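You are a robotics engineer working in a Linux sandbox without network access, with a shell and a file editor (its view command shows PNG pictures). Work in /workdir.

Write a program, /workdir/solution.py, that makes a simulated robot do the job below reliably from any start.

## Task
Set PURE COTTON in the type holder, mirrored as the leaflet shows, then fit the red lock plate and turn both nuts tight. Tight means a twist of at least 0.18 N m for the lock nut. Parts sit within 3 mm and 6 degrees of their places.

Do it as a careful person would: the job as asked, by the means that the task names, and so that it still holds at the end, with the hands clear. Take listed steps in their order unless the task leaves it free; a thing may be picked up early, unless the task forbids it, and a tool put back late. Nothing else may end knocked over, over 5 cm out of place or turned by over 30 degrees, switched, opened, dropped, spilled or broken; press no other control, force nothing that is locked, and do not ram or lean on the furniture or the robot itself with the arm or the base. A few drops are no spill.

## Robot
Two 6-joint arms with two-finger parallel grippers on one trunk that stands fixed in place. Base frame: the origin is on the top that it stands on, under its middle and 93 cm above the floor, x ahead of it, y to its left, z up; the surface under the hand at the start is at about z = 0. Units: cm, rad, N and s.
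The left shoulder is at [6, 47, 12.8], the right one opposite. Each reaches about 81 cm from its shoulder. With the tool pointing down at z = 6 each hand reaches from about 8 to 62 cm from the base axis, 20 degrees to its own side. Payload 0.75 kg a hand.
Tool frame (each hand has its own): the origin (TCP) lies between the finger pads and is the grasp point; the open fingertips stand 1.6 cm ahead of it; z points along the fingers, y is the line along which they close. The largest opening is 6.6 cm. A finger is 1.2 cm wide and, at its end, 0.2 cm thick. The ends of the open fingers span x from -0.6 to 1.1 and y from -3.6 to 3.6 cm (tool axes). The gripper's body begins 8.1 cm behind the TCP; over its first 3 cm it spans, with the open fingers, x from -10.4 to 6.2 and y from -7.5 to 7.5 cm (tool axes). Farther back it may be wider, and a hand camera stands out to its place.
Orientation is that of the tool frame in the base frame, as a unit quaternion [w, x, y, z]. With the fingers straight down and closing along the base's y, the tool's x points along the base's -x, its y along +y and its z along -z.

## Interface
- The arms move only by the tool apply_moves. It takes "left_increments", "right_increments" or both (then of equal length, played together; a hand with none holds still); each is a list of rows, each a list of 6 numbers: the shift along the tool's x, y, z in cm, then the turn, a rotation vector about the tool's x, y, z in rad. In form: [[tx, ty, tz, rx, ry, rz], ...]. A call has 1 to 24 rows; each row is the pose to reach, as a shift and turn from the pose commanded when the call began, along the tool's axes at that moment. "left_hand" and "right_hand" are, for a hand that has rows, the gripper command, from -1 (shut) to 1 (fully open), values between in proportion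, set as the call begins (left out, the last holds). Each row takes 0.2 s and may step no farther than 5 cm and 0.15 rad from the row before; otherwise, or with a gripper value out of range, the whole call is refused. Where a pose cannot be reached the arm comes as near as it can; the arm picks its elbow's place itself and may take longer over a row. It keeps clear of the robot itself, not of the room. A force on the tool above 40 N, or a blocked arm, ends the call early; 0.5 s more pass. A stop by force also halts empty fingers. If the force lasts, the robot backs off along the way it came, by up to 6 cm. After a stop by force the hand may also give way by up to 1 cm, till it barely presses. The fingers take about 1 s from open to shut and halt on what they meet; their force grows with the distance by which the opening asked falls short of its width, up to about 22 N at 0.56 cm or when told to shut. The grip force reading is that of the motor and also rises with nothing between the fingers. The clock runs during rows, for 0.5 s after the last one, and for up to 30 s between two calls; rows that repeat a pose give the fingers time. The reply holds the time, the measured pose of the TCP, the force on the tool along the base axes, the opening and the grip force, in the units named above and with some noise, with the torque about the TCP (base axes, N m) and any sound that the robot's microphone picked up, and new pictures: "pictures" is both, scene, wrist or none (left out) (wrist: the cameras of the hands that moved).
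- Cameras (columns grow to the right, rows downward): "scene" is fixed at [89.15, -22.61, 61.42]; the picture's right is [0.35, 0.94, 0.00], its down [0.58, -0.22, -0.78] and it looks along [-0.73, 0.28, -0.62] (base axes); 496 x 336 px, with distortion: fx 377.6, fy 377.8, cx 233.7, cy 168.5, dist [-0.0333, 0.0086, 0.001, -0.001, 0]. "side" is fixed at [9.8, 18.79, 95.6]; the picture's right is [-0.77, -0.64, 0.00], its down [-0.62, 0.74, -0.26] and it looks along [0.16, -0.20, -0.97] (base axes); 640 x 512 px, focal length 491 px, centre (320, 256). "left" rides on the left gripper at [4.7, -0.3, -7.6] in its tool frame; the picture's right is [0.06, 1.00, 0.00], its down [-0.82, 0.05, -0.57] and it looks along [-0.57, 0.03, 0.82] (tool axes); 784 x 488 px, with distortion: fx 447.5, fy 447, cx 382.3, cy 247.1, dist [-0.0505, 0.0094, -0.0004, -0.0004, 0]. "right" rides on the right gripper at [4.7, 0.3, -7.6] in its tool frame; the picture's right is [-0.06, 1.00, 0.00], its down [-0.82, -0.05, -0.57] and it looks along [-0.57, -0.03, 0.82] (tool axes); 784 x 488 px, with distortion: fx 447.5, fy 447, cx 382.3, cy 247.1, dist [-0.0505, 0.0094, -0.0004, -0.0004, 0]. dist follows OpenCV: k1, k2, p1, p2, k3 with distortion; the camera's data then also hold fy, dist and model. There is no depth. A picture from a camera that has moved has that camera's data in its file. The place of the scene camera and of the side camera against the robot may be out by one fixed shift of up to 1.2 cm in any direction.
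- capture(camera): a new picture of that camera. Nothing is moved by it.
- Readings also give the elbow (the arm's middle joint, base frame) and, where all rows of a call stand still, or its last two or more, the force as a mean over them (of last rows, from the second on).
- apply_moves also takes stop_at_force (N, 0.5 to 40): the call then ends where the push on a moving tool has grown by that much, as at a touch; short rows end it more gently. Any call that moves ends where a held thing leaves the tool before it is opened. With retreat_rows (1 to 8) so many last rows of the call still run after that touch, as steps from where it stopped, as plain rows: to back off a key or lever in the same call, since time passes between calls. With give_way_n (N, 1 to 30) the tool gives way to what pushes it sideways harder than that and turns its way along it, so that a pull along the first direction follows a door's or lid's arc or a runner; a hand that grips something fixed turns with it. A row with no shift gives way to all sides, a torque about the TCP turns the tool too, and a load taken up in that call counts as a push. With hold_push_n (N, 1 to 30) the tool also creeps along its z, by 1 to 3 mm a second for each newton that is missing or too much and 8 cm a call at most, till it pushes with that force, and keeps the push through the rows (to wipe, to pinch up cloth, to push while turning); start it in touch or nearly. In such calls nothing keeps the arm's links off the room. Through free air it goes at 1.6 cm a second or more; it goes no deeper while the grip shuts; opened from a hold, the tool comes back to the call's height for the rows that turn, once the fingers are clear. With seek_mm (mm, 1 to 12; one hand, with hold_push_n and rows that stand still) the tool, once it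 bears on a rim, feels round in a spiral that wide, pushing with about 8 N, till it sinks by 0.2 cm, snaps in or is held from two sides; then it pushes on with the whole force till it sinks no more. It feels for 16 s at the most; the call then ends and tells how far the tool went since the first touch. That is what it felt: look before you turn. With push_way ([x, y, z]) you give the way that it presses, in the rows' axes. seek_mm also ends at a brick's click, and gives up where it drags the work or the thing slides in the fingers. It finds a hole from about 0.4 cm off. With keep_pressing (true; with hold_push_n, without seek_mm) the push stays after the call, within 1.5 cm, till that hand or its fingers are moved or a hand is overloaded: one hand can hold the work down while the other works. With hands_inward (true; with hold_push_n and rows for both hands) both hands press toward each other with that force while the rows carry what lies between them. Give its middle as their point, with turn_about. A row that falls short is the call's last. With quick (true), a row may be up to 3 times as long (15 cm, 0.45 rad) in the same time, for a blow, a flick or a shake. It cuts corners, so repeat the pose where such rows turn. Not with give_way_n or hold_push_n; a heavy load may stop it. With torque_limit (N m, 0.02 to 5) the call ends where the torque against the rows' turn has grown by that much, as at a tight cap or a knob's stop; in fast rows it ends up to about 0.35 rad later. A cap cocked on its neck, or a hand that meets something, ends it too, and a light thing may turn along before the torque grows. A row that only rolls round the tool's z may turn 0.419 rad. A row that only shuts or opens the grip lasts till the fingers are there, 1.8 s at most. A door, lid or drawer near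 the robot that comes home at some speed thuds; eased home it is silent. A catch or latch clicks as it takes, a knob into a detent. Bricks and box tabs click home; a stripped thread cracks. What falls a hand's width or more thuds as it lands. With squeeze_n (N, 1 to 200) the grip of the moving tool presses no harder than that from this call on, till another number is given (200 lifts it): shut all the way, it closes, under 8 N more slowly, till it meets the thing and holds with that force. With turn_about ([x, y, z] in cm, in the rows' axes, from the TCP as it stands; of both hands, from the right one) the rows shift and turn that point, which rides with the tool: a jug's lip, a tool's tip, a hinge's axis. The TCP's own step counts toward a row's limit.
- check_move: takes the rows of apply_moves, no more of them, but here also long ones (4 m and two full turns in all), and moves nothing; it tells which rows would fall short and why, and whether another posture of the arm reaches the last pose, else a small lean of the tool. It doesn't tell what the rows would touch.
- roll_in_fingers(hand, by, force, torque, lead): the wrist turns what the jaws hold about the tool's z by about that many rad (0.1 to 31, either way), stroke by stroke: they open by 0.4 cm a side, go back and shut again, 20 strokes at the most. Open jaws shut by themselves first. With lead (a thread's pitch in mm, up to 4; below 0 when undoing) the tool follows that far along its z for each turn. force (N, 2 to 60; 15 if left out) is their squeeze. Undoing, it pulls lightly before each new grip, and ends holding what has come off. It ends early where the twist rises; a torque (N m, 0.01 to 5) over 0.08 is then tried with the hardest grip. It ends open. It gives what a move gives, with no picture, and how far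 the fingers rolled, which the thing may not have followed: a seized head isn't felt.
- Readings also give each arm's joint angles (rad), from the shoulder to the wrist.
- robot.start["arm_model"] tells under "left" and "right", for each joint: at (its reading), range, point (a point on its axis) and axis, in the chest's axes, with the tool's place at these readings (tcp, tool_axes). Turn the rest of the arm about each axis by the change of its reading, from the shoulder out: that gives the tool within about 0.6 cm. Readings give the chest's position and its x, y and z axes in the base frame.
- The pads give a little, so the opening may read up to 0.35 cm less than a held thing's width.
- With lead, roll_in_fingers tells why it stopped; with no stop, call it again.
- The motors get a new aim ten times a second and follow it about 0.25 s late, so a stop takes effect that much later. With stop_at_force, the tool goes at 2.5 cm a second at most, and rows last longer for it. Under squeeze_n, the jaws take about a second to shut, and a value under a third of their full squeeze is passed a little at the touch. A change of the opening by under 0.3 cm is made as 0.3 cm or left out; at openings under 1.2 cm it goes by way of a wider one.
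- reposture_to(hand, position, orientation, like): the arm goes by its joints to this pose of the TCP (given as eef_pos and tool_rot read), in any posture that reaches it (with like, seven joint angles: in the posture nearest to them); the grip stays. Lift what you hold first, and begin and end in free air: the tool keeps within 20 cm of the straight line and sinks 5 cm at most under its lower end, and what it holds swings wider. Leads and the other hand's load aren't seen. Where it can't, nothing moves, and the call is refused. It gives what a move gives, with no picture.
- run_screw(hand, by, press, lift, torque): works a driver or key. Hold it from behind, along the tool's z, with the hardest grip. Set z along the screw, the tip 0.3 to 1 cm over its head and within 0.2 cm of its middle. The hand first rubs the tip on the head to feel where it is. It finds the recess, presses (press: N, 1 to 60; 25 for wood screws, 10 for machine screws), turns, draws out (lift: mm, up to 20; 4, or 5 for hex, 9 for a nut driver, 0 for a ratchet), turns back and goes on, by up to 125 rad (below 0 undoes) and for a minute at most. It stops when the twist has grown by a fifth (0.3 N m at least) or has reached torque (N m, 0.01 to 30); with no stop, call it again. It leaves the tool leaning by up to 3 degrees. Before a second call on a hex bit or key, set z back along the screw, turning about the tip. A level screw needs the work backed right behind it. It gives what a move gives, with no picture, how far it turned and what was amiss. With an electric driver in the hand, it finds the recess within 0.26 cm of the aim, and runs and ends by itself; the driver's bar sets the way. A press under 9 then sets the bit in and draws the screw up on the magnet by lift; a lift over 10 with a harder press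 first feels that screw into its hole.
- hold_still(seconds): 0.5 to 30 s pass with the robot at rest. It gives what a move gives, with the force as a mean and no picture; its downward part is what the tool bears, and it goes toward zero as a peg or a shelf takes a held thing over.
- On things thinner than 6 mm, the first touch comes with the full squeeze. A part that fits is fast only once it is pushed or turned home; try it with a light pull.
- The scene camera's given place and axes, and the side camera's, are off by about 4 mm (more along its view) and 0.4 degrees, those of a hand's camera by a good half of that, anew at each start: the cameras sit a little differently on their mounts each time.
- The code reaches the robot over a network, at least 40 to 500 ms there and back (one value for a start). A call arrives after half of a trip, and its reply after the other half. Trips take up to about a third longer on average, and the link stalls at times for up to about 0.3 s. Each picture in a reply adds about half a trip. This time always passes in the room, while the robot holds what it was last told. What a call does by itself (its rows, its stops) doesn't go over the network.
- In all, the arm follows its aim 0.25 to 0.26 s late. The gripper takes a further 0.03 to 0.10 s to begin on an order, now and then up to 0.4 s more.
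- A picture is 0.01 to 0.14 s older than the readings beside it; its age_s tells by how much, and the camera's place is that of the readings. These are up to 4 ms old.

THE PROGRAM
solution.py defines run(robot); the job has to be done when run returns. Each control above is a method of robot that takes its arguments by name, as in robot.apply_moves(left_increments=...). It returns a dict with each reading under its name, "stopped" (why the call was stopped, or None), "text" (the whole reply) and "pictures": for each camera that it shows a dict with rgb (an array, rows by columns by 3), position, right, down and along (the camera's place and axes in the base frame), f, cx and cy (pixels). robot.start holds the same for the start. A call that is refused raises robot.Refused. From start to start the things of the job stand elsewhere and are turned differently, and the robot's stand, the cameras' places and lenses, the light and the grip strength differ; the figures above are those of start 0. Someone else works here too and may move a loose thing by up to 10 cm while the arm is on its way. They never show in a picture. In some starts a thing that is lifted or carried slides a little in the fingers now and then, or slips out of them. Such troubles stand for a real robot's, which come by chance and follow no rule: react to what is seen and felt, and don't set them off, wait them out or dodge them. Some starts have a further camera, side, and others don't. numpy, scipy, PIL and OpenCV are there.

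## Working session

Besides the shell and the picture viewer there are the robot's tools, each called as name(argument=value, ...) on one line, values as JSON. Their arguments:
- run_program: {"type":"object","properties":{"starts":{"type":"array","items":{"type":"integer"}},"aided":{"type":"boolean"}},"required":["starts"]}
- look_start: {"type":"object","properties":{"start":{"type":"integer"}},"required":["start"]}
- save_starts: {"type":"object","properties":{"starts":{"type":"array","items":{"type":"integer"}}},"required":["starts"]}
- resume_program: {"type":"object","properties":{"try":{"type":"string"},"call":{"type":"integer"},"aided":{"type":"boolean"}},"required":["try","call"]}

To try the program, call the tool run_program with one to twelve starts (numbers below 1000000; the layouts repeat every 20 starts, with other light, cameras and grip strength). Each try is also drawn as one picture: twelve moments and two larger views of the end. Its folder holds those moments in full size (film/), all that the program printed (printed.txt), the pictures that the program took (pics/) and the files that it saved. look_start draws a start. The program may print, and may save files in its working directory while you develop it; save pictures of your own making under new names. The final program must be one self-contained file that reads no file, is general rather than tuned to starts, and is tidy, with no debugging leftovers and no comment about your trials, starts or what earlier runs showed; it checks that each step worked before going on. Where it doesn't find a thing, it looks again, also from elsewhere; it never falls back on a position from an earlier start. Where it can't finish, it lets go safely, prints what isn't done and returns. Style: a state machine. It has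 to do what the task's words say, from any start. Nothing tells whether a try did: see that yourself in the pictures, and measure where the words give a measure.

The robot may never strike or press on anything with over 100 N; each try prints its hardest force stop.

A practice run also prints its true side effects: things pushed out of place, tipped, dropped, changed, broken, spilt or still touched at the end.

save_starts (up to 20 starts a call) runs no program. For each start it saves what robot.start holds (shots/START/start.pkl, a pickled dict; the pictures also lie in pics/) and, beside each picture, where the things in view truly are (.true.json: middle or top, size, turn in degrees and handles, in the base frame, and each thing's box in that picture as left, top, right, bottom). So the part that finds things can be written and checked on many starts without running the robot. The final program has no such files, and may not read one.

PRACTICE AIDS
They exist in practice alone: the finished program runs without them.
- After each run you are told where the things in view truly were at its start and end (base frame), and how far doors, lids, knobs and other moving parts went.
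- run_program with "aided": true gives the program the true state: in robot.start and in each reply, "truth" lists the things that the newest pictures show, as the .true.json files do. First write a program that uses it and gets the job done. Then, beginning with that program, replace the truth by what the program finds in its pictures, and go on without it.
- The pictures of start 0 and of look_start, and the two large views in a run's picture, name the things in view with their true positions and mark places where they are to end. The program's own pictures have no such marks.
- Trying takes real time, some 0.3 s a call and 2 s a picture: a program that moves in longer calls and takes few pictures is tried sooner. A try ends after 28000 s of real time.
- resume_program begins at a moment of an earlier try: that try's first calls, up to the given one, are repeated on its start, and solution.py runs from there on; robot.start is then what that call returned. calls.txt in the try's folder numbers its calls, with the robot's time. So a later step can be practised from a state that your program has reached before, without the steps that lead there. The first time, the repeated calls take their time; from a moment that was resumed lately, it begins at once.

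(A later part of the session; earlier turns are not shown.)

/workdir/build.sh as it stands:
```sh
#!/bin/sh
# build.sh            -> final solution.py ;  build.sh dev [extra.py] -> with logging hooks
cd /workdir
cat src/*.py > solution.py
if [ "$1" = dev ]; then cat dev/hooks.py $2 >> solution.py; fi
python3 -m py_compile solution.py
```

```bash
cd /workdir; cat src/a_geom.py src/b_shapes.py
```

```text
"""Set PURE COTTON in the type holder, fit the lock plate and tighten both nuts.

Lengths are in cm and angles in rad. A pose is a 4x4 matrix. The arms' readings are corrected by a
model that is fitted to pictures of the holder; every grasp and every fit is guided by the hand's camera.
"""
import collections
import itertools

import cv2
import numpy as np
from scipy.ndimage import binary_fill_holes
from scipy.spatial.transform import Rotation

X, Y, Z = np.eye(3)
DEG = np.pi / 180


# ---------------------------------------------------------------- geometry

def rot(vector):
    return cv2.Rodrigues(np.asarray(vector, float))[0]


def rotvec(matrix):
    return Rotation.from_matrix(matrix).as_rotvec()


def pose(rotation=np.eye(3), position=(0, 0, 0)):
    """One pose, or an array of poses from arrays of rotations or positions."""
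    out = np.zeros(np.broadcast_shapes(np.shape(rotation)[:-2], np.shape(position)[:-1]) + (4, 4))
    out[..., :3, :3], out[..., :3, 3], out[..., 3, 3] = rotation, position, 1
    return out


def shift(x, y, z):
    return pose(position=(x, y, z))


def flat_pose(x, y, z, yaw):
    return pose(rot(Z * yaw), (x, y, z))


def inv(T):
    return np.linalg.inv(T)


def apply(T, points):
    return np.asarray(points, float) @ T[:3, :3].T + T[:3, 3]


def carry(poses, points):
    """The points as they stand at each of an array of poses."""
    return points @ np.swapaxes(poses[..., :3, :3], -1, -2) + poses[..., None, :3, 3]


def twist_to_pose(twist):
    return pose(rot(twist[3:]), twist[:3])


def pose_to_twist(T):
    return np.r_[T[:3, 3], rotvec(T[:3, :3])]


def yaw_of(T):
    return np.arctan2(T[1, 0], T[0, 0])


def tilt_of(T):
    return np.arccos(np.clip(T[2, 2], -1, 1))


def unit(vector):
    return vector / (np.linalg.norm(vector, axis=-1, keepdims=True) + 1e-12)


def norm(vector):
    return np.linalg.norm(vector, axis=-1)


def wrap(angle, period=2 * np.pi):
    return (angle + period / 2) % period - period / 2


def angle_between(a, b):
    return np.arccos(np.clip((unit(a) * unit(b)).sum(-1), -1, 1))


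def turn_between(a, b):
    """The shortest rotation that takes direction a to direction b."""
    axis = np.cross(a, b)
    return rot(unit(axis) * np.arctan2(norm(axis), np.dot(a, b)))


def corners(low, high):
    return grid(*zip(low, high))


def grid(*steps):
    return np.array(list(itertools.product(*steps)), float)


def box_distance(points, low, high):
    """Signed distance of points from an axis-aligned box."""
    d = np.maximum(np.asarray(low) - points, points - np.asarray(high))
    return norm(np.maximum(d, 0)) + np.minimum(d.max(-1), 0)


# ---------------------------------------------------------------- the parts and the hand

class Shape:
    """Edge points with their directions, solid boxes that hide them, and upright round posts."""

    def __init__(self, lines=(), boxes=(), rings=(), posts=(), cover=None, spacing=0.25):
        self.boxes, self.posts = list(boxes), list(posts)
        self.cover = self.boxes if cover is None else cover
        points, tangents = [np.zeros((0, 3))], [np.zeros((0, 3))]
        for a, b in lines:
            a, b = np.array(a, float), np.array(b, float)
            count = max(1, int(round(norm(b - a) / spacing)))
            points.append(a + np.outer((np.arange(count) + 0.7) / (count + 0.4), b - a))
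            tangents.append(np.tile(unit(b - a), (count, 1)))
        for centre, radius, count in rings:
            angles = np.arange(count) * 2 * np.pi / count
            points.append(centre + radius * np.c_[np.cos(angles), np.sin(angles), 0 * angles])
            tangents.append(np.c_[-np.sin(angles), np.cos(angles), 0 * angles])
        self.points, self.tangents = np.vstack(points), np.vstack(tangents)

    def outline(self, eye):
        points, tangents = [self.points], [self.tangents]
        for x, y, radius, low, high in self.posts:
            to_eye = (eye - (x, y, 0)) * (1, 1, 0)
            if norm(to_eye) > 1.3 * radius:
                angle = np.arccos(radius / norm(to_eye))
                for side in (-1, 1):
                    foot = (x, y, 0) + rot(Z * side * angle) @ unit(to_eye) * radius
                    points.append(foot + np.outer(np.linspace(low, high, 6), Z))
                    tangents.append(np.tile(Z, (6, 1)))
        return np.vstack(points), np.vstack(tangents)


def box_lines(low, high):
    points = corners(low, high)
    return [(a, b) for a, b in itertools.combinations(points, 2) if (a != b).sum() == 1]


def holder_shape(whole, wall=1.96, wall_back=-8.8, outer=4.49):
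    """The holder with all its edges, or only with the crosswise ones, which tell its ends apart."""
    length, width = HOLDER_SIZE / 2
    lines = [((x, -outer, wall), (x, outer, wall)) for x in (wall_back, WALL_X)]
    lines += [((RAIL_END, -1.06, z), (RAIL_END, 1.06, z)) for z in (FLOOR, RAIL)]
    boxes = [((-length, -width, 0), (length, width, FLOOR)), ((wall_back, -outer, 0), (WALL_X, outer, wall)),
             ((WALL_X, -1.06, 0), (RAIL_END, 1.06, RAIL)),
             ((WALL_X, 3.45, 0), (RAIL_END, outer, RAIL)), ((WALL_X, -outer, 0), (RAIL_END, -3.45, RAIL))]
    for s in (1, -1):
        lines += [((s * length, -width, z), (s * length, width, z)) for z in (0, FLOOR)]
        lines += [((-length, s * width, z), (length, s * width, z)) for z in (0, FLOOR)]
        lines += [((WALL_X, s * y, z), (RAIL_END, s * y, z))
                  for y, z in ((outer, RAIL), (3.455, RAIL), (1.06, RAIL), (3.41, FLOOR), (1.1, FLOOR))]
        lines += [((RAIL_END, s * y, FLOOR), (RAIL_END, s * y, RAIL)) for y in (3.45, 1.06)]
        lines += [((RAIL_END, s * 3.45, z), (RAIL_END, s * outer, z)) for z in (FLOOR, RAIL)]
        lines += [((WALL_X, s * 1.1, FLOOR), (WALL_X, s * 3.41, FLOOR))]
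    lines = [(a, b) for a, b in lines if whole or a[0] == b[0]]
    return Shape(lines, boxes, posts=[(STUD_X, s * STUD_Y, 0.285, FLOOR + 0.5, 2.9) for s in (1, -1)], spacing=0.35)


def arc(x, y, half_width, half_height, first, last):
    angles = np.linspace(first, last, 25) * DEG
    return list(zip(x + half_width * np.cos(angles), y + half_height * np.sin(angles)))


def glyph_picture(strokes, per_cm):
    """A type's face, 3 cm square with y running down the rows: 1 on the raised strokes, 0 elsewhere."""
    picture = np.zeros((300, 300), np.uint8)
    for line in strokes:
        line = np.array(line, float)
        side = unit(np.gradient(line, axis=0))[:, ::-1] * (0.145, -0.145)
        for quad in np.stack([line[:-1] + side[:-1], line[1:] + side[1:], line[1:] - side[1:], line[:-1] - side[:-1]], 1):
            cv2.fillConvexPoly(picture, np.int32(np.round(quad * 1600 + 149.5 * 16)), 1, cv2.LINE_8, 4)
    picture[:60] = picture[240:] = 0
    return cv2.resize(picture.astype(np.float32), (3 * per_cm,) * 2, interpolation=cv2.INTER_AREA)


class Kind:
    """What is known about one sort of part. Its frame lies in the middle of its foot.

    It looks the same after a turn by `period`, and nearly so after one by any of `alike` degrees. The
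    fingers may close along any of `closings`, but only along the first `fitting` of them to put it in its
    place; their tips go `depth` beyond its middle.
    """

    def __init__(self, name, size, shape, hull, closings, fitting=1, depth=0., period=2 * np.pi, alike=()):
        self.name, self.size, self.shape, self.hull = name, np.array(size), shape, hull
        self.closings, self.fitting, self.depth, self.period = closings, fitting, depth, period
        self.middle = self.size * (0, 0, 0.5)
        self.turns = [pose(rot(Z * angle)) for angle in np.arange(0, 2 * np.pi - 0.01, period)]
        self.alike = [pose(rot(Z * angle * DEG)) for angle in alike]


def block_kind(size):
    """A type whose face has not been seen."""
    low, high = np.multiply(size, (-0.5, -0.5, 0)), np.multiply(size, (0.5, 0.5, 1))
    return Kind('type', size, Shape(box_lines(low, high), [(low, high)], spacing=0.2), corners(low, high), [X, Y, Z], 0)


def type_kind(name, width, strokes, period=2 * np.pi, alike=()):
    low, high = (-width / 2, -TYPE_BODY / 2, 0), (width / 2, TYPE_BODY / 2, TYPE_SHOULDER)
    lines, hull = box_lines(low, high), [corners(low, high)]
    for contour in cv2.findContours(glyph_picture(strokes, 100).astype(np.uint8), cv2.RETR_LIST, cv2.CHAIN_APPROX_NONE)[0]:
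        points = (cv2.approxPolyDP(contour, 1.5, True)[:, 0] - 149.5) / 100
        points = np.c_[points, np.full(len(points), TYPE_HEIGHT)]
        lines += [(a, b) for a, b in zip(points, np.roll(points, 1, 0)) if norm(a - b) > 0.1]
        hull.append(points)
    shape = Shape(lines, [(low, high)], spacing=0.2)
    kind = Kind(name, (width, TYPE_BODY, TYPE_HEIGHT), shape, np.vstack(hull), [Y, X, Z], period=period, alike=alike)
    kind.glyph = glyph_picture(strokes, 40)
    return kind


def plate_kind(half_width=2.45, half_length=4.5, height=0.9, pad=2.75):
    box = (-half_width, -half_length, 0), (half_width, half_length, height)
    lines = box_lines(*box) + [((-pad, s * 1.25, 0.85), (-pad, s * 3.25, 0.85)) for s in (1, -1)]
    holes = [((PLATE_HOLE_X, s * STUD_Y, height), 0.36, 16) for s in (1, -1)]
    size = 2 * half_width, 2 * half_length, height
    return Kind('lock plate', size, Shape(lines, [box], holes), corners(*box), [X], depth=0.1, alike=[180])


def nut_kind(radius=1.24, height=1.3, collar_height=0.33):
    collar = COLLAR_RADIUS
    body, foot = ([((-x, -y, low), (x, y, height)) for x, y in arc(0, 0, r - 0.04, r - 0.04, 0, 90)[2::4]]
                  for r, low in ((radius, collar_height), (collar, 0)))
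    rings = [(Z * z, r, count) for z, r, count in ((height, 0.37, 16), (height, radius - 0.03, 40), (collar_height, radius, 40),
                                                   (collar_height - 0.02, collar, 28), (0, collar, 28), (0, 0.37, 16))]
    shape = Shape([], body + foot[1::3], rings, [(0, 0, radius, collar_height + 0.1, height - 0.25)], body)
    hull = np.array([(x, y, z) for r, z in ((collar, 0), (radius, collar_height), (radius, height - 0.04)) for x, y in arc(0, 0, r, r, 0, 360)])
    closings = [rot(Z * angle * DEG) @ X for angle in range(0, 180, 20)]
    return Kind('lock nut', (2.5, 2.5, height), shape, hull, closings, len(closings), 0.25, 30 * DEG)


MAT_TOP, MAT_SIZE = 1.12, np.array([33., 46.])
TYPE_BODY, TYPE_SHOULDER, TYPE_HEIGHT, PLATE_HOLE_X, COLLAR_RADIUS = 2.2, 2.12, 2.3, 0.9, 0.89

# The holder's x runs from its end wall to its studs; heights count from its underside.
FLOOR, RAIL, WALL_X, RAIL_END, ROW_Y = 1.0, 1.9, -8.0, 3.32, 2.257
STUD_X, STUD_Y, STUD_TOP = 7.16, 2.81, 3.1
HOLDER_SIZE = np.array([17.76, 9.2])
HOLDER, HOLDER_ENDS = holder_shape(True), holder_shape(False)
PLATE, NUT, BLOCK = plate_kind(), nut_kind(), block_kind((2.05, 2.05, 2.15))
NUT_COLLAR = Shape(rings=[(0 * Z, COLLAR_RADIUS, 28)])

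# The mirrored glyphs, as the middle lines of their strokes.
TYPES = {kind.name: kind for kind in [
    type_kind('diamond', 2.1, [[(-0.355 + d, 0.36 + d), (0.355 + d, -0.36 + d)] for d in (-0.255, -0.085, 0.085, 0.255)], np.pi, [90]),
    type_kind('E', 1.6, [[(0.5, -0.9), (0.5, 0.9)], [(-0.65, 0.75), (0.5, 0.75)], [(-0.52, 0), (0.5, 0)],
                         [(-0.65, -0.75), (0.5, -0.75)]]),
    type_kind('R', 1.8, [[(0.6, -0.9), (0.6, 0.9)], [(0.6, 0.75)] + arc(-0.22, 0.365, 0.385, 0.385, 90, 270) + [(0.6, -0.02)],
                         [(0.03, -0.05), (-0.68, -1.0)]]),
    type_kind('U', 2.0, [[(-0.69, 0.9)] + arc(0, -0.15, 0.69, 0.6, 180, 360) + [(0.69, 0.9)]]),
    type_kind('P', 1.7, [[(0.55, -0.9), (0.55, 0.9)], [(0.55, 0.75)] + arc(-0.13, 0.33, 0.42, 0.42, 90, 270) + [(0.55, -0.09)]]),
    type_kind('N', 1.9, [[(-0.65, -0.9), (-0.65, 0.9)], [(0.65, -0.9), (0.65, 0.9)], [(-0.63, -0.87), (0.63, 0.87)]], np.pi),
    type_kind('O', 2.0, [arc(0, 0, 0.73, 0.75, -10, 190), arc(0, 0, 0.73, 0.75, 170, 370)], np.pi, range(15, 180, 15)),
    type_kind('T', 1.7, [[(-0.7, 0.75), (0.7, 0.75)], [(0, -0.9), (0, 0.75)]]),
    type_kind('C', 1.8, [arc(-0.06, 0, 0.69, 0.75, -135, 135)])]}

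# Each row from the holder's end wall toward the studs, and the side of the holder that it is on.
ROWS = [(['diamond', 'E', 'R', 'U', 'P', 'diamond'], 1), (list('NOTTOC'), -1)]

# In the tool frame. A finger's y is counted outward from its pad.
TIP = np.array([0.3, 0, 1.62])
CAMERA_MOUNT = {'left': twist_to_pose([4.7, -0.3, -7.6, -0.4902, -0.4608, 1.4595]),
                'right': twist_to_pose([4.7, 0.3, -7.6, -0.4685, -0.4977, 1.5744])}
FINGER_EDGES = np.array([[(0.88, 0.31, 1.38), (1.42, 1.43, -1.3)], [(0.55, 0, 1.63), (-0.05, 0, 1.57)],
                         [(-0.34, 0.04, 1.05), (-2.12, 0.52, -4)]])
FINGER_SOLIDS = [np.array([(0.85, 0, 1.65), (0.85, 0.25, 1.6), (-0.22, 0, 1.6), (1.88, 2.35, -3.5), (1.9, 0.25, -3.5),
                           (-2.3, 0.55, -4.6), (-2.3, 3, -4.6), (1.5, 0.4, -5.5)]),
                 corners((0, 0.7, -6), (2.2, 3.7, -4.05))]
# Points on the fingers, and on the side of the hand's body that faces the work.
FINGER_POINTS = np.array([np.add(tip, t * np.subtract(root, tip)) for t in (0, 0.1, 0.22, 0.4, 0.6, 0.8, 1) for tip, root in [
    ((0.85, 0, 1.62), (1.9, 0.25, -3.5)), ((0.85, 0.25, 1.62), (1.9, 2.35, -3.5)),
    ((-0.25, 0, 1.62), (-2.1, 0.5, -3.5)), ((-0.25, 0.25, 1.62), (-2.1, 2.5, -3.5))]])
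BODY_POINTS = np.vstack([grid((-2.2, 0, 2.2), (-5.5, -2.8, 2.8, 5.5), [-4.2]), grid((-2, 2), np.linspace(-7.5, 7.5, 7), [-7.1]),
                         grid((4.4, 6.4), (-1.5, 1.5), [-7]), grid((-10.4,), (-2.5, 0, 2.5), (-9.5, -13)),
                         grid((-7.6,), (-2.5, 0, 2.5), [-8.7]), grid((-4.8,), (-2.5, 0, 2.5), [-7.9]),
                         grid((-4, 4), (-4, 4), (-12, -20))])


def on_fingers(points, gap):
    """Points of one finger as they stand on both at this opening."""
    return [(np.asarray(points) + (0, gap / 2, 0)) * (1, side, 1) for side in (1, -1)]
```

```bash
cd /workdir; cat src/c_vision.py
```

```text
# ---------------------------------------------------------------- pictures and edge fitting

class View:
    """One undistorted picture. `pose` is the camera's (axes: right, down, along) in the base frame."""

    def __init__(self, picture):
        self.K = np.array([[picture['f'], 0, picture['cx']], [0, picture.get('fy', picture['f']), picture['cy']], [0, 0, 1.]])
        self.focal = np.array([self.K[0, 0], self.K[1, 1]])
        self.rgb = cv2.undistort(np.ascontiguousarray(picture['rgb']), self.K, np.array(picture.get('dist', np.zeros(5)), float))
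        self.size = np.array(self.rgb.shape[1::-1])
        u, _, vt = np.linalg.svd(np.c_[picture['right'], picture['down'], picture['along']])
        self.pose = pose(u @ vt, picture['position'])
        self.tone = np.sqrt(self.rgb.astype(np.float32) + 12)
        self.clear = np.zeros(self.rgb.shape[:2], bool)
        self.clear[4:-4, 4:-4] = True
        self._strength = None
        self.sort_colours()

    def sort_colours(self):
        """Masks of the green mat, of brass and of the red plate; the mat sets the white balance.

        `warm` also takes in brass that glints, but the table too.
        """
        r, g, b = cv2.split(cv2.GaussianBlur(self.rgb.astype(np.float32), (0, 0), 0.8) + 4)
        green = (g > 1.1 * r) & (g > 1.03 * b)
        if green.sum() > 2000:
            r, b = r * 0.72 / np.median(r[green] / g[green]), b * 0.78 / np.median(b[green] / g[green])
        self.grey = (r + g + b) / 3
        self.green = (g > 1.19 * r) & (g > 1.08 * b)
        self.red = (r > 1.9 * g) & (r > 1.9 * b)
        self.warm = (r > 1.16 * b + 2) & (r > 0.87 * g) & (g > 0.58 * r)
        self.brass = self.warm & (b < 0.77 * g - 5)

    def pixels(self, in_camera):
        return in_camera[..., :2] / np.maximum(in_camera[..., 2:], 0.3) * self.focal + self.K[:2, 2]

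    def project(self, points):
        return self.pixels(apply(inv(self.pose), points))

    def on_plane(self, pixels, z):
        rays = (np.atleast_2d(pixels) - self.K[:2, 2]) / self.focal
        rays = np.c_[rays, np.ones(len(rays))] @ self.pose[:3, :3].T
        return self.pose[:3, 3] + rays * ((z - self.pose[2, 3]) / np.minimum(rays[:, 2:], -1e-3))

    def ground(self, z):
        """For each pixel, the point that it shows on the level z."""
        pixels = np.stack(np.meshgrid(*map(np.arange, self.size)), -1)
        return self.on_plane(pixels.reshape(-1, 2), z).reshape(*self.clear.shape, 3)

    def sample(self, image, pixels):
        grid = np.asarray(pixels, np.float32).reshape(-1, pixels.shape[-2], 2)
        out = cv2.remap(image, grid, None, cv2.INTER_LINEAR, borderMode=cv2.BORDER_REPLICATE)
        return out.reshape(pixels.shape[:-1] + image.shape[2:])

    def sees(self, pixels):
        at = np.clip(np.round(pixels), 0, self.size - 1).astype(int)
        return self.clear[at[..., 1], at[..., 0]]

    def scale(self, point):
        """Pixels per cm at a point."""
        return self.focal[0] / max(apply(inv(self.pose), point)[2], 1)

    def shadow(self, points, margin=0):
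        """The part of the picture that a convex thing with these corners fills, widened by some pixels."""
        mask = np.zeros(self.clear.shape, np.uint8)
        hull = cv2.convexHull(np.round(np.clip(self.project(points), -5000, 5000)).astype(np.int32))
        cv2.fillConvexPoly(mask, hull, 1)
        if margin >= 1:
            cv2.polylines(mask, [hull], True, 1, 2 * int(margin))
        return mask > 0

    def rectify(self, image, T, xs, ys):
        """The image as it lies on the xy plane of T (rows go with y), and where that plane is in sight."""
        pixels = self.project(apply(T, np.stack(np.meshgrid(xs, ys, [0.]), -1)[:, :, 0]))
        return self.sample(image.astype(np.float32), pixels), self.sees(pixels)

    def edge_maps(self):
        """Half-size maps of how much like an edge each spot is, for eight directions of the edge's normal."""
        if self._strength is None:
            small = cv2.pyrDown(self.tone)
            gx, gy = cv2.Sobel(small, cv2.CV_32F, 1, 0) / 8, cv2.Sobel(small, cv2.CV_32F, 0, 1) / 8
            maps = []
            for angle in np.arange(8) * np.pi / 8:
                c, s = np.float32(np.cos(angle)), np.float32(np.sin(angle))
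                g = np.maximum(norm(gx * c + gy * s) - 0.7 * norm(gy * c - gx * s), 0)
                maps.append(cv2.GaussianBlur(cv2.dilate(g / (g + 0.35), np.ones((2, 2))), (0, 0), 1.2))
            self._strength = np.array(maps)
        return self._strength

    def find_edges(self, pixels, normals, reach):
        """Offset along each normal to the likeliest edge within reach, and that edge's strength."""
        steps = np.arange(-reach - 1.5, reach + 1.51, 0.5)
        line = pixels[:, None] + steps[:, None] * normals[:, None]
        side = np.c_[-normals[:, 1], normals[:, 0]][:, None]
        profile = sum(self.sample(self.tone, line + k * side) for k in (-1.5, 0, 1.5)) / 3
        slope = norm(profile[:, 4:] - profile[:, :-4])
        steps = steps[3:-3]
        before, here, after = slope[:, :-2], slope[:, 1:-1], slope[:, 2:]
        peaks = here * ((here >= after) & (here > before))
        best = (np.sqrt(peaks) * np.exp(-0.5 * (steps / (0.8 * reach)) ** 2)).argmax(1)
        at = np.arange(len(best)), best
        fine = 0.25 * (before[at] - after[at]) / np.minimum(before[at] - 2 * here[at] + after[at], -1e-6)
        return steps[best] + np.clip(fine, -0.5, 0.5), peaks[at]


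class Body:
    """A shape at a pose, with how far (shift and turn along its own axes) a fit may move it.

    The pose is in the base frame, or in the camera's frame if the body is held.
    """

    def __init__(self, shape, T, spread=None, held=False):
        self.shape, self.pose, self.held = shape, T.copy(), held
        self.spread = np.maximum(np.zeros(6) if spread is None else spread, 1e-5)
        self.score, self.count, self.error = 0., 0, np.zeros(6)

    def in_camera(self, camera):
        return self.pose if self.held else inv(camera) @ self.pose


def blocked(eye, points, boxes):
    rays = points - eye
    rays = np.where(abs(rays) < 1e-9, 1e-9, rays)
    out = np.zeros(len(points), bool)
    for low, high in boxes:
        a, b = (np.add(low, 0.015) - eye) / rays, (np.subtract(high, 0.015) - eye) / rays
        out |= np.maximum(np.minimum(a, b).max(1), 0) < np.minimum(np.maximum(a, b).min(1), 1)
    return out


def visible_edges(view, camera, body, others):
    """The body's edge points that the camera can see: own coordinates, pixels and picture normals."""
    T = body.in_camera(camera)
    eye = inv(T)[:3, 3]
    points, tangents = body.shape.outline(eye)
    seen = apply(T, points)
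    pixels = view.pixels(seen)
    along = view.pixels(seen + 0.01 * tangents @ T[:3, :3].T) - pixels
    good = (seen[:, 2] > 2) & view.sees(pixels) & (norm(along) * seen[:, 2] > 0.002 * view.focal[0])
    good &= ~blocked(eye, points, body.shape.boxes)
    for other in others:
        if other is not body and good.any():
            back = inv(other.in_camera(camera))
            good[good] = ~blocked(back[:3, 3], apply(back, seen[good]), other.shape.cover)
    along = unit(along[good])
    return points[good], pixels[good], np.c_[along[:, 1], -along[:, 0]]


def fit(view, bodies, reaches=(6, 4, 3, 2), cover=(), doubt=None, start=None):
    """Move the bodies so that their edges lie on the picture's; sets each one's pose, score and error.

    With `doubt`, the covariance of the view's pose, the camera moves too, beginning at `start`.
    Returns the camera's pose and the information matrix of that pose which the picture gave.
    """
    camera = view.pose if start is None else start
    prior = np.diag(np.concatenate([np.full(6, 1e-5)] + [b.spread for b in bodies]) ** -2.)
    if doubt is not None:
        prior[:6, :6] = np.linalg.inv(doubt)
    moved = np.r_[pose_to_twist(inv(view.pose) @ camera), np.zeros(6 * len(bodies))]
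    info = np.zeros_like(prior)
    everything = list(bodies) + list(cover)
    for reach in reaches:
        matches = []
        for body in bodies:
            points, pixels, normals = visible_edges(view, camera, body, everything)
            body.count = len(points)
            offset, strength = view.find_edges(pixels, normals, reach) if len(points) else (np.zeros(0), np.zeros(0))
            weight = np.clip((strength - 0.2) / 0.5, 0, 1)
            matches.append((points, pixels + offset[:, None] * normals, normals, weight))
        for _ in range(3):
            info[:] = 0
            pull = np.zeros(len(prior))
            for k, (body, (points, targets, normals, weight)) in enumerate(zip(bodies, matches)):
                T = body.in_camera(camera)
                seen = apply(T, points)
                miss = ((view.pixels(seen) - targets) * normals).sum(1)
                slope = normals * view.focal / seen[:, 2:]
                slope = np.c_[slope, -(slope * seen[:, :2]).sum(1) / seen[:, 2]]
                own = slope @ T[:3, :3]
                J = np.c_[-slope, -np.cross(seen, slope), own, np.cross(points, own)]
                if body.held:
                    J[:, :6] = 0
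                scale = max(0.6, reach / 4)
                w = weight / (1 + (miss / scale) ** 2) / (3 * scale) ** 2
                at = np.r_[:6, 6 * k + 6:6 * k + 12]
                info[np.ix_(at, at)] += J.T @ (J * w[:, None])
                pull[at] += J.T @ (w * miss)
                body.score = float((weight * np.exp(-0.5 * (miss / 1.1) ** 2)).sum() / max(len(points), 8))
            step = -np.linalg.solve(info + prior, pull + prior @ moved)
            moved += step
            camera = camera @ twist_to_pose(step[:6])
            for k, body in enumerate(bodies):
                body.pose = body.pose @ twist_to_pose(step[6 * k + 6:6 * k + 12])
    covariance = np.linalg.inv(info + prior)
    for k, body in enumerate(bodies):
        body.error = np.sqrt(np.diag(covariance))[6 * k + 6:6 * k + 12]
    return camera, np.linalg.inv(covariance[:6, :6]) - prior[:6, :6]


def best_shifts(view, pixels, normals, reach, rolls=(0,), keep=3):
    """The rolls (about the picture's centre) and shifts that put most of these edge points on edges."""
    maps = view.edge_maps()
    steps = np.arange(-(reach // 3), reach // 3 + 1) * 3.
    grid = np.stack(np.meshgrid(steps, steps), -1).reshape(-1, 2)
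    found = []
    for roll in rolls:
        turn = rot(Z * roll)[:2, :2]
        bins = np.round((np.arctan2(normals[:, 1], normals[:, 0]) + roll) / (np.pi / 8)).astype(int) % 8
        moved = (pixels - view.K[:2, 2]) @ turn.T + view.K[:2, 2] + grid[:, None]
        at = np.clip(np.round(moved / 2), 0, np.array(maps.shape[:0:-1]) - 1).astype(int)
        score = np.where(view.sees(moved), maps[bins, at[..., 1], at[..., 0]], 0.15).mean(1)
        table = score.reshape(len(steps), -1).astype(np.float32)
        for i in np.flatnonzero(table == cv2.dilate(table, np.ones((3, 3)))):
            found.append((score[i], roll, grid[i]))
    return sorted(found, key=lambda f: -f[0])[:keep]


def camera_guesses(view, bodies, reach, rolls=(0,), keep=3, cover=()):
    """Camera poses, turned a little from the view's, under which the bodies' edges meet the picture's."""
    edges = [visible_edges(view, view.pose, body, list(bodies) + list(cover)) for body in bodies]
    pixels, normals = np.vstack([e[1] for e in edges]), np.vstack([e[2] for e in edges])
    if len(pixels) < 8:
        return [view.pose]
    every = max(1, len(pixels) // 200)
    middle = pixels.mean(0) - view.K[:2, 2]
    out = []
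    for _, roll, by in best_shifts(view, pixels[::every], normals[::every], reach, rolls, keep):
        rolled = rot(Z * roll)[:2, :2] @ middle
        turn = turn_between(unit(np.r_[rolled / view.focal, 1]), unit(np.r_[(rolled + by) / view.focal, 1]))
        out.append(view.pose @ pose((turn @ rot(Z * roll)).T))
    return out
```

```bash
cd /workdir; cat src/d_find.py
```

```text
# ---------------------------------------------------------------- finding things in pictures

class Part:
    """A loose part. It is not `sure` while only a patch of its colour has been seen."""

    def __init__(self, kind, T, sure=True, distance=0.):
        self.kind, self.pose, self.sure, self.distance = kind, T, sure, distance

    @property
    def centre(self):
        return apply(self.pose, self.kind.middle)

    @property
    def hull(self):
        return apply(self.pose, self.kind.hull)

    @property
    def upright(self):
        return self.sure and self.kind.fitting > 0 and tilt_of(self.pose) < 6 * DEG


GROUND = np.arange(0, 70, 0.25), np.arange(-42, 42, 0.25)
GROUND_POINTS = np.stack(np.meshgrid(*GROUND, [0.]), -1)[:, :, 0]


def beyond_mat(mat, points):
    """How far points lie outside the mat's edge; negative on the mat."""
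    return box_distance(apply(inv(mat), points)[..., :2], -MAT_SIZE / 2, MAT_SIZE / 2)


def best_rectangle(evidence, size, yaws, z):
    """The rectangle on the ground with most evidence inside and least around it: (score, pose)."""
    steps = np.arange(-int(2 * norm(size)) - 6, int(2 * norm(size)) + 7) / 4
    spots = np.stack(np.meshgrid(steps, steps), -1)
    best = -1, None
    for yaw in yaws:
        outside = box_distance(spots @ rot(Z * yaw)[:2, :2], -size / 2, size / 2)
        kernel = np.clip(-4 * outside, -1, 1) * (outside < 1.5)
        score = cv2.filter2D(evidence.astype(np.float32), -1, kernel / abs(kernel).sum(), borderType=cv2.BORDER_CONSTANT)
        at = np.unravel_index(score.argmax(), score.shape)
        if score[at] > best[0]:
            best = score[at], flat_pose(*GROUND_POINTS[at][:2], z, yaw)
    return best


def find_mat(views):
    green, seen = np.moveaxis([view.rectify(view.green, shift(0, 0, MAT_TOP), *GROUND) for view in views], 1, 0)
    share = (green * seen).sum(0) / np.maximum(seen.sum(0), 1)
    evidence = (np.minimum(3 * share, 1.5) - 0.5) * seen.any(0)
    score, mat = best_rectangle(evidence, MAT_SIZE, np.arange(-12, 13) * DEG, 0)
    return mat if score > 0.25 else None


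def find_holder(view, mat):
    """The holder's rough pose, which may be half a turn out, as the grey rectangle on the mat."""
    evidence = np.where(view.green, -1., np.where(view.brass | view.red, 0.4, 1))
    evidence, seen = view.rectify(evidence, shift(0, 0, MAT_TOP + FLOOR), *GROUND)
    on_mat = np.clip(-beyond_mat(mat, GROUND_POINTS) / 2, 0, 1)
    evidence = np.where(evidence > 0, evidence * on_mat, 2 * evidence) * seen
    score, holder = best_rectangle(evidence, HOLDER_SIZE + 0.6, np.arange(0, 180, 3) * DEG, MAT_TOP)
    return holder if score > 0.3 else None


class Glyphs:
    """Every type's face in every turn, to be matched with pictures of a plane at ten pixels a cm."""
    HALF = 13

    def __init__(self):
        steps = np.arange(-self.HALF, self.HALF + 1) / 10
        spots = np.stack(np.meshgrid(steps, steps), -1)
        self.entries = [(kind, yaw) for kind in TYPES.values() for yaw in np.arange(0, kind.period - 0.01, 7.5 * DEG)]
        masks, faces = [], []
        for kind, yaw in self.entries:
            own = spots @ rot(Z * yaw)[:2, :2]
            mask = (abs(own) < kind.size[:2] / 2 - 0.05).all(-1)
            face = cv2.remap(cv2.GaussianBlur(kind.glyph, (0, 0), 2.5), np.float32(own * 40 + 59.5), None, cv2.INTER_LINEAR)
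            masks.append(mask.ravel() / np.sqrt(mask.sum()))
            faces.append(unit(((face - face[mask].mean()) * mask).ravel()))
        self.masks, self.faces = np.float32(masks).T, np.float32(faces).T

    def read(self, view, plane, half_extent):
        """Faces that lie in the plane this near to its origin, best first: (score, kind, the type's pose)."""
        xs, ys = (np.arange(-count, count + 1) / 10 for count in np.int32(np.multiply(half_extent, 10)) + self.HALF)
        grey = cv2.GaussianBlur(view.grey, (0, 0), view.scale(plane[:3, 3]) / 30)
        (grey, seen), (brass, _) = (view.rectify(image, plane, xs, ys) for image in (grey, view.warm))
        whole = cv2.erode(np.uint8(seen), cv2.getStructuringElement(cv2.MORPH_ELLIPSE, (19, 19))) > 0
        spots = np.argwhere(((cv2.blur(brass, (13, 13)) > 0.85) & whole)[self.HALF:-self.HALF, self.HALF:-self.HALF])
        if not len(spots):
            return []
        windows = np.lib.stride_tricks.sliding_window_view(grey - grey.mean(), (2 * self.HALF + 1,) * 2)
        patches = windows[spots[:, 0], spots[:, 1]].reshape(len(spots), -1)
        contrast = patches ** 2 @ np.float32(self.masks > 0) - (patches @ self.masks) ** 2
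        scores = patches @ self.faces / np.sqrt(np.maximum(contrast, 0) + 3000)
        best, found = scores.max(1), []
        while best.max() > 0.55:
            at = best.argmax()
            kind, yaw = self.entries[scores[at].argmax()]
            row, column = spots[at] + self.HALF
            found.append((best[at], kind, plane @ flat_pose(xs[column], ys[row], -TYPE_HEIGHT, yaw)))
            best[norm(spots - spots[at]) < 15] = 0
        return found


GLYPHS = Glyphs()
ON_LEVEL = np.array([0.4, 0.4, 0.1, 0.01, 0.01, 0.12])


def fitted(view, kind, T, spread=ON_LEVEL, reaches=(6, 4, 3, 2), cover=()):
    body = Body(kind.shape, T, spread)
    fit(view, [body], reaches, cover)
    return body


def fitted_any_way(view, kind, T, spread=ON_LEVEL, reaches=(6, 4, 3, 2), cover=()):
    """The best fit of a part in this pose, or turned to another in which it looks nearly the same."""
    body = fitted(view, kind, T, spread, reaches, cover)
    return max([body] + [fitted(view, kind, body.pose @ turn, spread, reaches, cover) for turn in kind.alike], key=lambda body: body.score)


def filled(view, kind, T):
    """How much of the part's silhouette has its colour; nothing if too little of it is in sight."""
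    shadow = view.shadow(apply(T, kind.hull))
    seen = shadow & view.clear
    return (view.red if kind is PLATE else view.warm)[seen].mean() if seen.sum() > 0.75 * shadow.sum() else 0


def patches_of(view, mask):
    """The connected patches of a mask."""
    mask = cv2.morphologyEx(np.uint8(mask & view.clear), cv2.MORPH_OPEN, np.ones((3, 3)))
    count, labels, stats, _ = cv2.connectedComponentsWithStats(cv2.morphologyEx(mask, cv2.MORPH_CLOSE, np.ones((5, 5))))
    return [labels == k for k in range(1, count) if stats[k, cv2.CC_STAT_AREA] > 200]


def lumps_of(view, patch):
    """The middle pixels of those parts of a patch that are wide enough to be a type or a nut."""
    solid = np.uint8(binary_fill_holes(patch))
    scale = view.scale(view.on_plane(np.argwhere(patch).mean(0)[::-1], MAT_TOP + 1)[0])
    width = cv2.GaussianBlur(cv2.distanceTransform(solid, cv2.DIST_L2, 5), (0, 0), 0.3 * scale) / scale
    while width.max() > 0.42:
        row, column = np.unravel_index(width.argmax(), width.shape)
        yield np.array([column, row], float)
        cv2.circle(width, (int(column), int(row)), int(2.3 * scale), 0, -1)


def resting_point(view, pixel, mat, height):
    """The point that a pixel shows, taking it to be this high over the mat or the table."""
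    point = view.on_plane(pixel, MAT_TOP + height)[0]
    return point if beyond_mat(mat, point) < 0 else view.on_plane(pixel, height)[0]


def find_types(view, mat, patch):
    """The types in a patch that stand on the mat."""
    footprint = view.on_plane(np.argwhere(patch)[::5, ::-1], MAT_TOP + TYPE_HEIGHT)
    low, high = footprint.min(0), footprint.max(0)
    for _, kind, T in GLYPHS.read(view, shift(*(low + high) / 2), np.clip((high - low)[:2] / 2 - 0.4, 0.2, 6)):
        if beyond_mat(mat, T[:3, 3]) < 0.8:
            body = fitted_any_way(view, kind, T, reaches=(3, 2, 2))
            if body.score > 0.5 and filled(view, kind, body.pose) > 0.85:
                yield Part(kind, body.pose)


def find_flat(view, mat, kind, patch, middle):
    """The nut or the plate if that, lying flat on the mat, is what the patch shows there."""
    point = view.on_plane(middle, MAT_TOP + kind.middle[2])[0]
    starts = [shift(*point - kind.middle)]
    if kind is PLATE:
        (x, y), sides, angle = cv2.minAreaRect(np.float32(view.on_plane(np.argwhere(patch)[::3, ::-1], point[2])[:, :2]))
        middle, unseen = flat_pose(x, y, MAT_TOP, angle * DEG + (sides[0] > sides[1]) * np.pi / 2), kind.size[1] - max(sides)
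        starts = [middle @ shift(0, share * unseen, 0) for share in (0, -0.5, 0.5)]
    spread = ON_LEVEL * (1, 1, 1, 1, 1, kind is PLATE)
    body = max((fitted_any_way(view, kind, T, spread, (10, 6, 3, 2)) for T in starts), key=lambda body: body.score)
    if body.score > (0.7 if kind is PLATE else 0.6) and filled(view, kind, body.pose) > 0.85 and beyond_mat(mat, body.pose[:3, 3]) < -0.4:
        return Part(kind, body.pose)


def uncovered(view, parts):
    """The pixels that none of these parts fills."""
    free = np.ones(view.clear.shape, bool)
    for part in parts:
        free &= ~view.shadow(part.hull, 1 + 0.22 * view.scale(part.centre))
    return free


def find_parts(view, mat, known):
    """The parts in the picture besides the known ones; what does not lie as usual comes back unsure."""
    def unsure(kind, pixel):
        return Part(kind, shift(*resting_point(view, pixel, mat, kind.middle[2]) - kind.middle), sure=False)

    ground = apply(inv(mat), view.ground(MAT_TOP))[..., :2]
    free = uncovered(view, known) & (ground > -MAT_SIZE / 2 - (12, 8)).all(-1) & (ground < MAT_SIZE / 2 + (4.6, 12)).all(-1)
    brass = free & (view.brass | view.warm & (abs(ground) < MAT_SIZE / 2 - 0.9).all(-1))
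    found = [part for patch in patches_of(view, brass) for part in find_types(view, mat, patch)]
    for patch in patches_of(view, brass & uncovered(view, found)):
        for middle in lumps_of(view, patch):
            found.append(find_flat(view, mat, NUT, patch, middle) or unsure(BLOCK, middle))
    for patch in patches_of(view, free & view.red):
        middle = np.argwhere(patch).mean(0)[::-1]
        if patch.sum() > 12 * view.scale(view.on_plane(middle, MAT_TOP)[0]) ** 2:
            found.append(find_flat(view, mat, PLATE, patch, middle) or unsure(PLATE, middle))
    for part in found:
        part.distance = norm(part.centre - view.pose[:3, 3])
    return found


def apart(view, one, other):
    """How far apart two sightings are across the line of sight; a plate's middle is less certain."""
    if (one.kind is PLATE) != (other.kind is PLATE):
        return np.inf
    return norm(view.project(one.centre) - view.project(other.centre)) / view.scale(one.centre) / (3 if one.kind is PLATE else 1)


def levelled(part, within=9 * DEG):
    """The part with the axis that is nearly upright made quite upright, if it has one."""
    axes = np.vstack([part.pose[:3, :3].T, -part.pose[:3, :3].T])
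    up = axes[axes[:, 2].argmax()]
    if up[2] > np.cos(within):
        part.pose = pose(turn_between(up, Z) @ part.pose[:3, :3], part.centre) @ shift(*-part.kind.middle)
    return part


def read_block(block, views, outward):
    """The type that a block is, if a view shows its face, and whether it is clear which side that is.

    Else it stays a block, whose face is taken to be the side that was least seen to be plain.
    """
    faces, guesses, steps = [], [], np.linspace(-0.6, 0.6, 13)
    for k, sign in itertools.product(range(3), (1, -1)):
        normal, along = sign * np.eye(3)[k], np.eye(3)[k - 1]
        size = np.roll(block.kind.size, 1 - k)[[0, 2, 1]]
        plane = block.pose @ pose(np.c_[along, np.cross(normal, along), normal], block.kind.middle + normal * size[2] / 2)
        contrasts = []
        for view in views:
            grey, seen = view.rectify(view.grey, plane, steps, steps)
            if angle_between(plane[:3, 2], view.pose[:3, 3] - plane[:3, 3]) < 74 * DEG and seen.all():
                contrasts.append(np.ptp(np.log(np.percentile(grey, (12, 88)) + 10)))
                for score, kind, T in GLYPHS.read(view, plane @ shift(0, 0, 0.08), (0.4, 0.4))[:1]:
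                    askew = wrap(yaw_of(inv(plane) @ T), np.pi / 2)
                    if score > 0.68 and abs(askew) < 17 * DEG and contrasts[-1] > 0.3:
                        faces.append((score, Part(kind, T @ pose(rot(-Z * askew)))))
        unplain = min(contrasts, default=0.55 if plane[2, 2] > -0.8 else 0.42)
        likely = min(unplain, 0.7) * (1 if size[2] > 1.8 else 0.6) + 0.02 * plane[:3, 2] @ outward
        guesses.append((likely, Part(block_kind(size), plane @ shift(0, 0, -size[2]))))
    ranked = sorted(faces or guesses, key=lambda option: -option[0])
    return ranked[0][1], bool(faces) or ranked[0][0] > ranked[1][0] + 0.07


def attitudes(most_tilt, yaws):
    """Rotations that tilt a part by up to so many degrees in all directions, in each of these yaws."""
    tilts = [rot(Z * way) @ X * tilt * DEG for tilt in range(0, most_tilt + 1, 11)
             for way in np.linspace(0, 2 * np.pi, int(33 * np.sin(tilt * DEG)) + 1, endpoint=False)]
    return [rot(tilt) @ rot(Z * yaw * DEG) for tilt in tilts for yaw in yaws]


def meeting_point(views, pixels, weights):
    """The point nearest to the lines of sight through these pixels."""
    eyes = np.array([view.pose[:3, 3] for view in views])
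    rays = unit(np.array([view.on_plane(pixel, 0)[0] for view, pixel in zip(views, pixels)]) - eyes)
    across = (np.eye(3) - rays[:, :, None] * rays[:, None]) * np.reshape(weights, (-1, 1, 1))
    return np.linalg.lstsq(across.sum(0), np.einsum('nij,nj->i', across, eyes), rcond=None)[0]


def fit_in_all(views, part, rounds):
    """Move a part till it agrees with pictures from different sides; returns how well it does."""
    kind = part.kind
    for spread, reaches in [((0.25, 0.1), (7, 5, 3))] * rounds + [((0.1, 0.012), (4, 2))]:
        bodies = [fitted(view, kind, part.pose, np.repeat(spread, 3), reaches) for view in views]
        weights = [body.score ** 4 + 1e-3 for body in bodies]
        centre = meeting_point(views, [view.project(apply(body.pose, kind.middle)) for view, body in zip(views, bodies)], weights)
        turn = np.average([rotvec(body.pose[:3, :3] @ part.pose[:3, :3].T) for body in bodies], 0, weights)
        part.pose = pose(rot(turn) @ part.pose[:3, :3], centre) @ shift(*-kind.middle)
    scores = sorted(body.score * filled(view, kind, body.pose) for view, body in zip(views, bodies))
    return np.mean(scores[len(views) > 2:])


def likely_poses(views, kind, point):
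    """The attitudes and places near a point in which a part's edges best meet those of the pictures."""
    options = []
    for R in {BLOCK: attitudes(55, range(0, 90, 10)), NUT: attitudes(176, [0]), PLATE: attitudes(33, range(0, 180, 6))}[kind]:
        body = Body(kind.shape, pose(R, point) @ shift(*-kind.middle))
        edges = [visible_edges(view, view.pose, body, [])[1:] for view in views]
        if min(len(pixels) for pixels, _ in edges) > 20:
            best = [best_shifts(view, pixels[::2], normals[::2], int((1.6 if kind is PLATE else 1.1) * view.scale(point)), keep=1)[0]
                    for view, (pixels, normals) in zip(views, edges)]
            scores = np.array([score for score, _, _ in best])
            centre = meeting_point(views, [view.project(point) + by for view, (_, _, by) in zip(views, best)], scores ** 4 + 1e-4)
            options.append((scores.sum(), Part(kind, pose(R, centre) @ shift(*-kind.middle))))
    parts = [part for _, part in sorted(options, key=lambda option: -option[0])]
    return parts[:8] + [part for part in parts[8:] if tilt_of(part.pose) < DEG][:3]


def identify(views, vague, point):
    """The part, lying in any way near a point, that pictures from different sides show best: (score, part)."""
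    def best_of(parts, rounds):
        return max(((fit_in_all(views, part, rounds), part) for part in parts), key=lambda option: option[0], default=(0, None))

    options = []
    for kind in [PLATE] if vague is PLATE else [BLOCK, NUT]:
        score, part = best_of(likely_poses(views, kind, point), 2)
        if part and kind is BLOCK:
            middle = part.pose @ shift(*kind.middle)
            kinds = [block_kind(np.roll((width, 2.16, 2.16), k)) for width in (1.65, 1.85, 2.05) for k in range(3)]
            score, part = best_of([Part(kind, middle @ shift(*-kind.middle)) for kind in kinds], 2)
        elif part:
            flips = [part.pose @ pose(rot(axis * np.pi), kind.middle) @ shift(*-kind.middle) for axis in (0 * X, X, Y, Z)]
            score, part = best_of([Part(kind, T) for T in flips if kind is NUT or T[2, 2] >= 0], 1)
        options.append((score, part))
    return max(options, key=lambda option: option[0])


def searched(view, part, spread, reach, cover):
    """The best fit of a part that may have been shifted over its level by some pixels."""
    bodies = []
    for camera in [view.pose] + camera_guesses(view, [Body(part.kind.shape, part.pose)], reach, cover=cover):
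        moved = apply(view.pose @ inv(camera), part.centre)
        start = shift(*view.on_plane(view.project(moved), part.centre[2])[0] - part.centre) @ part.pose
        bodies.append(fitted(view, part.kind, start, spread, cover=cover))
    return fitted_any_way(view, part.kind, max(bodies, key=lambda body: body.score).pose, spread, cover=cover)


def searched_flat_nut(view, centre, *search):
    """The best fit of a nut that lies flat, which is upside down if the collar shows on top."""
    upright, over = (searched(view, Part(NUT, pose(rot(X * angle), centre) @ shift(*-NUT.middle)), *search) for angle in (0, np.pi))
    collar = Body(NUT_COLLAR, over.pose)
    fit(view, [collar], (2,))
    return over if collar.score > 0.65 else upright
```

```bash
cd /workdir; cat dev/flipnut.py dev/notypes.py; ./build.sh dev dev/flipnut.py; echo built
```

```text
_lp = list_places
def list_places():
    P = _lp()[-3:]; P[0].after = []; return P
_conf = Bench.confirm
def _confirm(b, view, expected):
    part = _conf(b, view, expected); j = LOG['job']
    if part and part.kind is NUT and j.tries['pick'] in (1, 2):
        part.pose = part.pose @ pose(rot(X * np.pi), NUT.middle) @ shift(*-NUT.middle); print('      flipped', desc(part))
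    return part
Bench.confirm = _confirm
_cp = Job.choose_part
def _choose_part(j):
    if j.tries['pick'] == 2:
        odd = [p for p in j.bench.parts if not p.upright and norm(p.centre - j.plan.spot[:3, 3]) < 4 and not j.plan.place]
        if odd and not odd[0].sure:
            j.doubtful = odd[0]; return j.inspect
        if odd:
            j.plan = j.plan_for(odd, []); return j.approach
    return _cp(j)
Job.choose_part = _choose_part
_lp = list_places
def list_places():
    P = _lp()[-3:]; P[0].after = []; return P
built
```

run_program(starts=[140,142], aided=true)

```text
start 140: the program ran to its end; ended at 193 s after 109 calls; force stops 0; side effects: type lock is still touched; picture: runs/028_start140/film.png
truly, at the start (base frame, cm): type holder middle [26.1, -6.6, 2.7], turned 83.0 degrees; diamond type middle [20.3, 20.9, 1.1], turned 166.0 degrees; letter e type middle [36.6, -12.0, 2.3], turned -56.0 degrees; letter r type middle [51.8, 9.3, 1.1], turned 84.0 degrees; letter u type middle [35.3, -7.8, 2.3], turned 149.0 degrees; letter p type middle [43.5, 14.7, 2.3], turned -13.0 degrees; diamond type middle [34.8, 2.5, 2.3], turned 118.0 degrees; letter n type middle [34.4, 7.8, 2.3], turned -156.0 degrees; letter o type middle [21.1, 13.5, 2.3], turned 174.0 degrees; letter t type middle [46.6, -23.5, 2.3], turned 113.0 degrees; letter t type middle [27.5, 14.6, 2.3], turned 131.0 degrees; letter o type middle [38.7, -25.2, 2.3], turned 28.0 degrees; letter c type middle [17.5, -0.8, 2.3], turned 150.0 degrees; lock plate middle [46.0, 1.1, 1.6], turned 17.0 degrees; lock nut middle [45.2, -8.9, 1.8], turned -105.0 degrees; lock nut middle [32.2, -23.1, 1.8], turned 40.0 degrees
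truly, at the end (base frame, cm): type holder middle [26.1, -6.6, 2.7], turned 83.0 degrees; diamond type middle [20.3, 20.9, 1.1], turned 166.0 degrees; letter e type middle [36.6, -12.0, 2.3], turned -56.0 degrees; letter r type middle [51.8, 9.3, 1.1], turned 84.0 degrees; letter u type middle [35.3, -7.8, 2.3], turned 149.0 degrees; letter p type middle [43.5, 14.7, 2.3], turned -13.0 degrees; diamond type middle [34.8, 2.5, 2.3], turned 118.0 degrees; letter n type middle [34.4, 7.8, 2.3], turned -156.0 degrees; letter o type middle [21.1, 13.5, 2.3], turned 174.0 degrees; letter t type middle [46.6, -23.5, 2.3], turned 113.0 degrees; letter t type middle [27.5, 14.6, 2.3], turned 131.0 degrees; letter o type middle [38.7, -25.2, 2.3], turned 28.0 degrees; letter c type middle [17.5, -0.8, 2.3], turned 150.0 degrees; lock plate middle [26.7, -0.4, 7.2], turned 83.0 degrees; lock nut middle [45.2, -8.9, 1.8], turned -105.0 degrees; lock nut middle [32.2, -23.1, 1.8], turned 40.0 degrees
[134] set_part: the lock plate does not go in
[163] set_part: the lock plate does not go in
[189] set_part: the lock plate does not go in
[193] ERROR: ^^^^^^^^^^^^^^^^
  File "solution.py", line 1473, in plan_put
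    n = costs.argmin()
ValueError: attempt to get argmin of an empty sequence

start 142: the program ran to its end; ended at 764 s after 355 calls; force stops 0; side effects: none; picture: runs/028_start142/film.png
truly, at the start (base frame, cm): type holder middle [21.8, 0.4, 2.7], turned 98.0 degrees; diamond type middle [38.2, -7.9, 2.3], turned -51.0 degrees; letter e type middle [31.1, -14.8, 2.3], turned 51.0 degrees; letter r type middle [41.2, -2.2, 2.3], turned 49.0 degrees; letter u type middle [24.7, -13.8, 2.3], turned -61.0 degrees; letter p type middle [49.2, -3.9, 2.3], turned 126.0 degrees; diamond type middle [48.5, -17.4, 2.3], turned -128.0 degrees; letter n type middle [45.5, 0.2, 2.3], turned 80.0 degrees; letter o type middle [46.9, 15.2, 2.3], turned 38.0 degrees; letter t type middle [52.1, -9.2, 2.3], turned 162.0 degrees; letter t type middle [34.1, -7.8, 2.3], turned -54.0 degrees; letter o type middle [22.0, -18.1, 2.3], turned 58.0 degrees; letter c type middle [30.7, 18.2, 2.3], turned -70.0 degrees; lock plate middle [36.1, 6.5, 1.6], turned -94.0 degrees; lock nut middle [39.8, 19.2, 1.8], turned 119.0 degrees; lock nut middle [49.4, 21.2, 1.8], turned 128.0 degrees
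truly, at the end (base frame, cm): type holder middle [21.8, 0.4, 2.7], turned 97.0 degrees; diamond type middle [38.2, -7.9, 2.3], turned -51.0 degrees; letter e type middle [31.1, -14.8, 2.3], turned 51.0 degrees; letter r type middle [41.2, -2.2, 2.3], turned 49.0 degrees; letter u type middle [24.7, -13.8, 2.3], turned -61.0 degrees; letter p type middle [49.2, -3.9, 2.3], turned 126.0 degrees; diamond type middle [48.5, -17.4, 2.3], turned -128.0 degrees; letter n type middle [45.5, 0.2, 2.3], turned 80.0 degrees; letter o type middle [46.9, 15.2, 2.3], turned 38.0 degrees; letter t type middle [52.1, -9.2, 2.3], turned 162.0 degrees; letter t type middle [34.1, -7.8, 2.3], turned -54.0 degrees; letter o type middle [22.0, -18.1, 2.3], turned 58.0 degrees; letter c type middle [30.7, 18.2, 2.3], turned -70.0 degrees; lock plate middle [21.1, 6.5, 2.5], turned 97.0 degrees; lock nut middle [18.1, 7.2, 3.6], turned 112.0 degrees; lock nut middle [23.7, 7.9, 3.6], turned 126.0 degrees
[129] set_part: the lock plate slipped out of the left hand
[527] set_part: the holder is not where it was
[764] The type is set, the plate is fitted and both nuts are tight.
```

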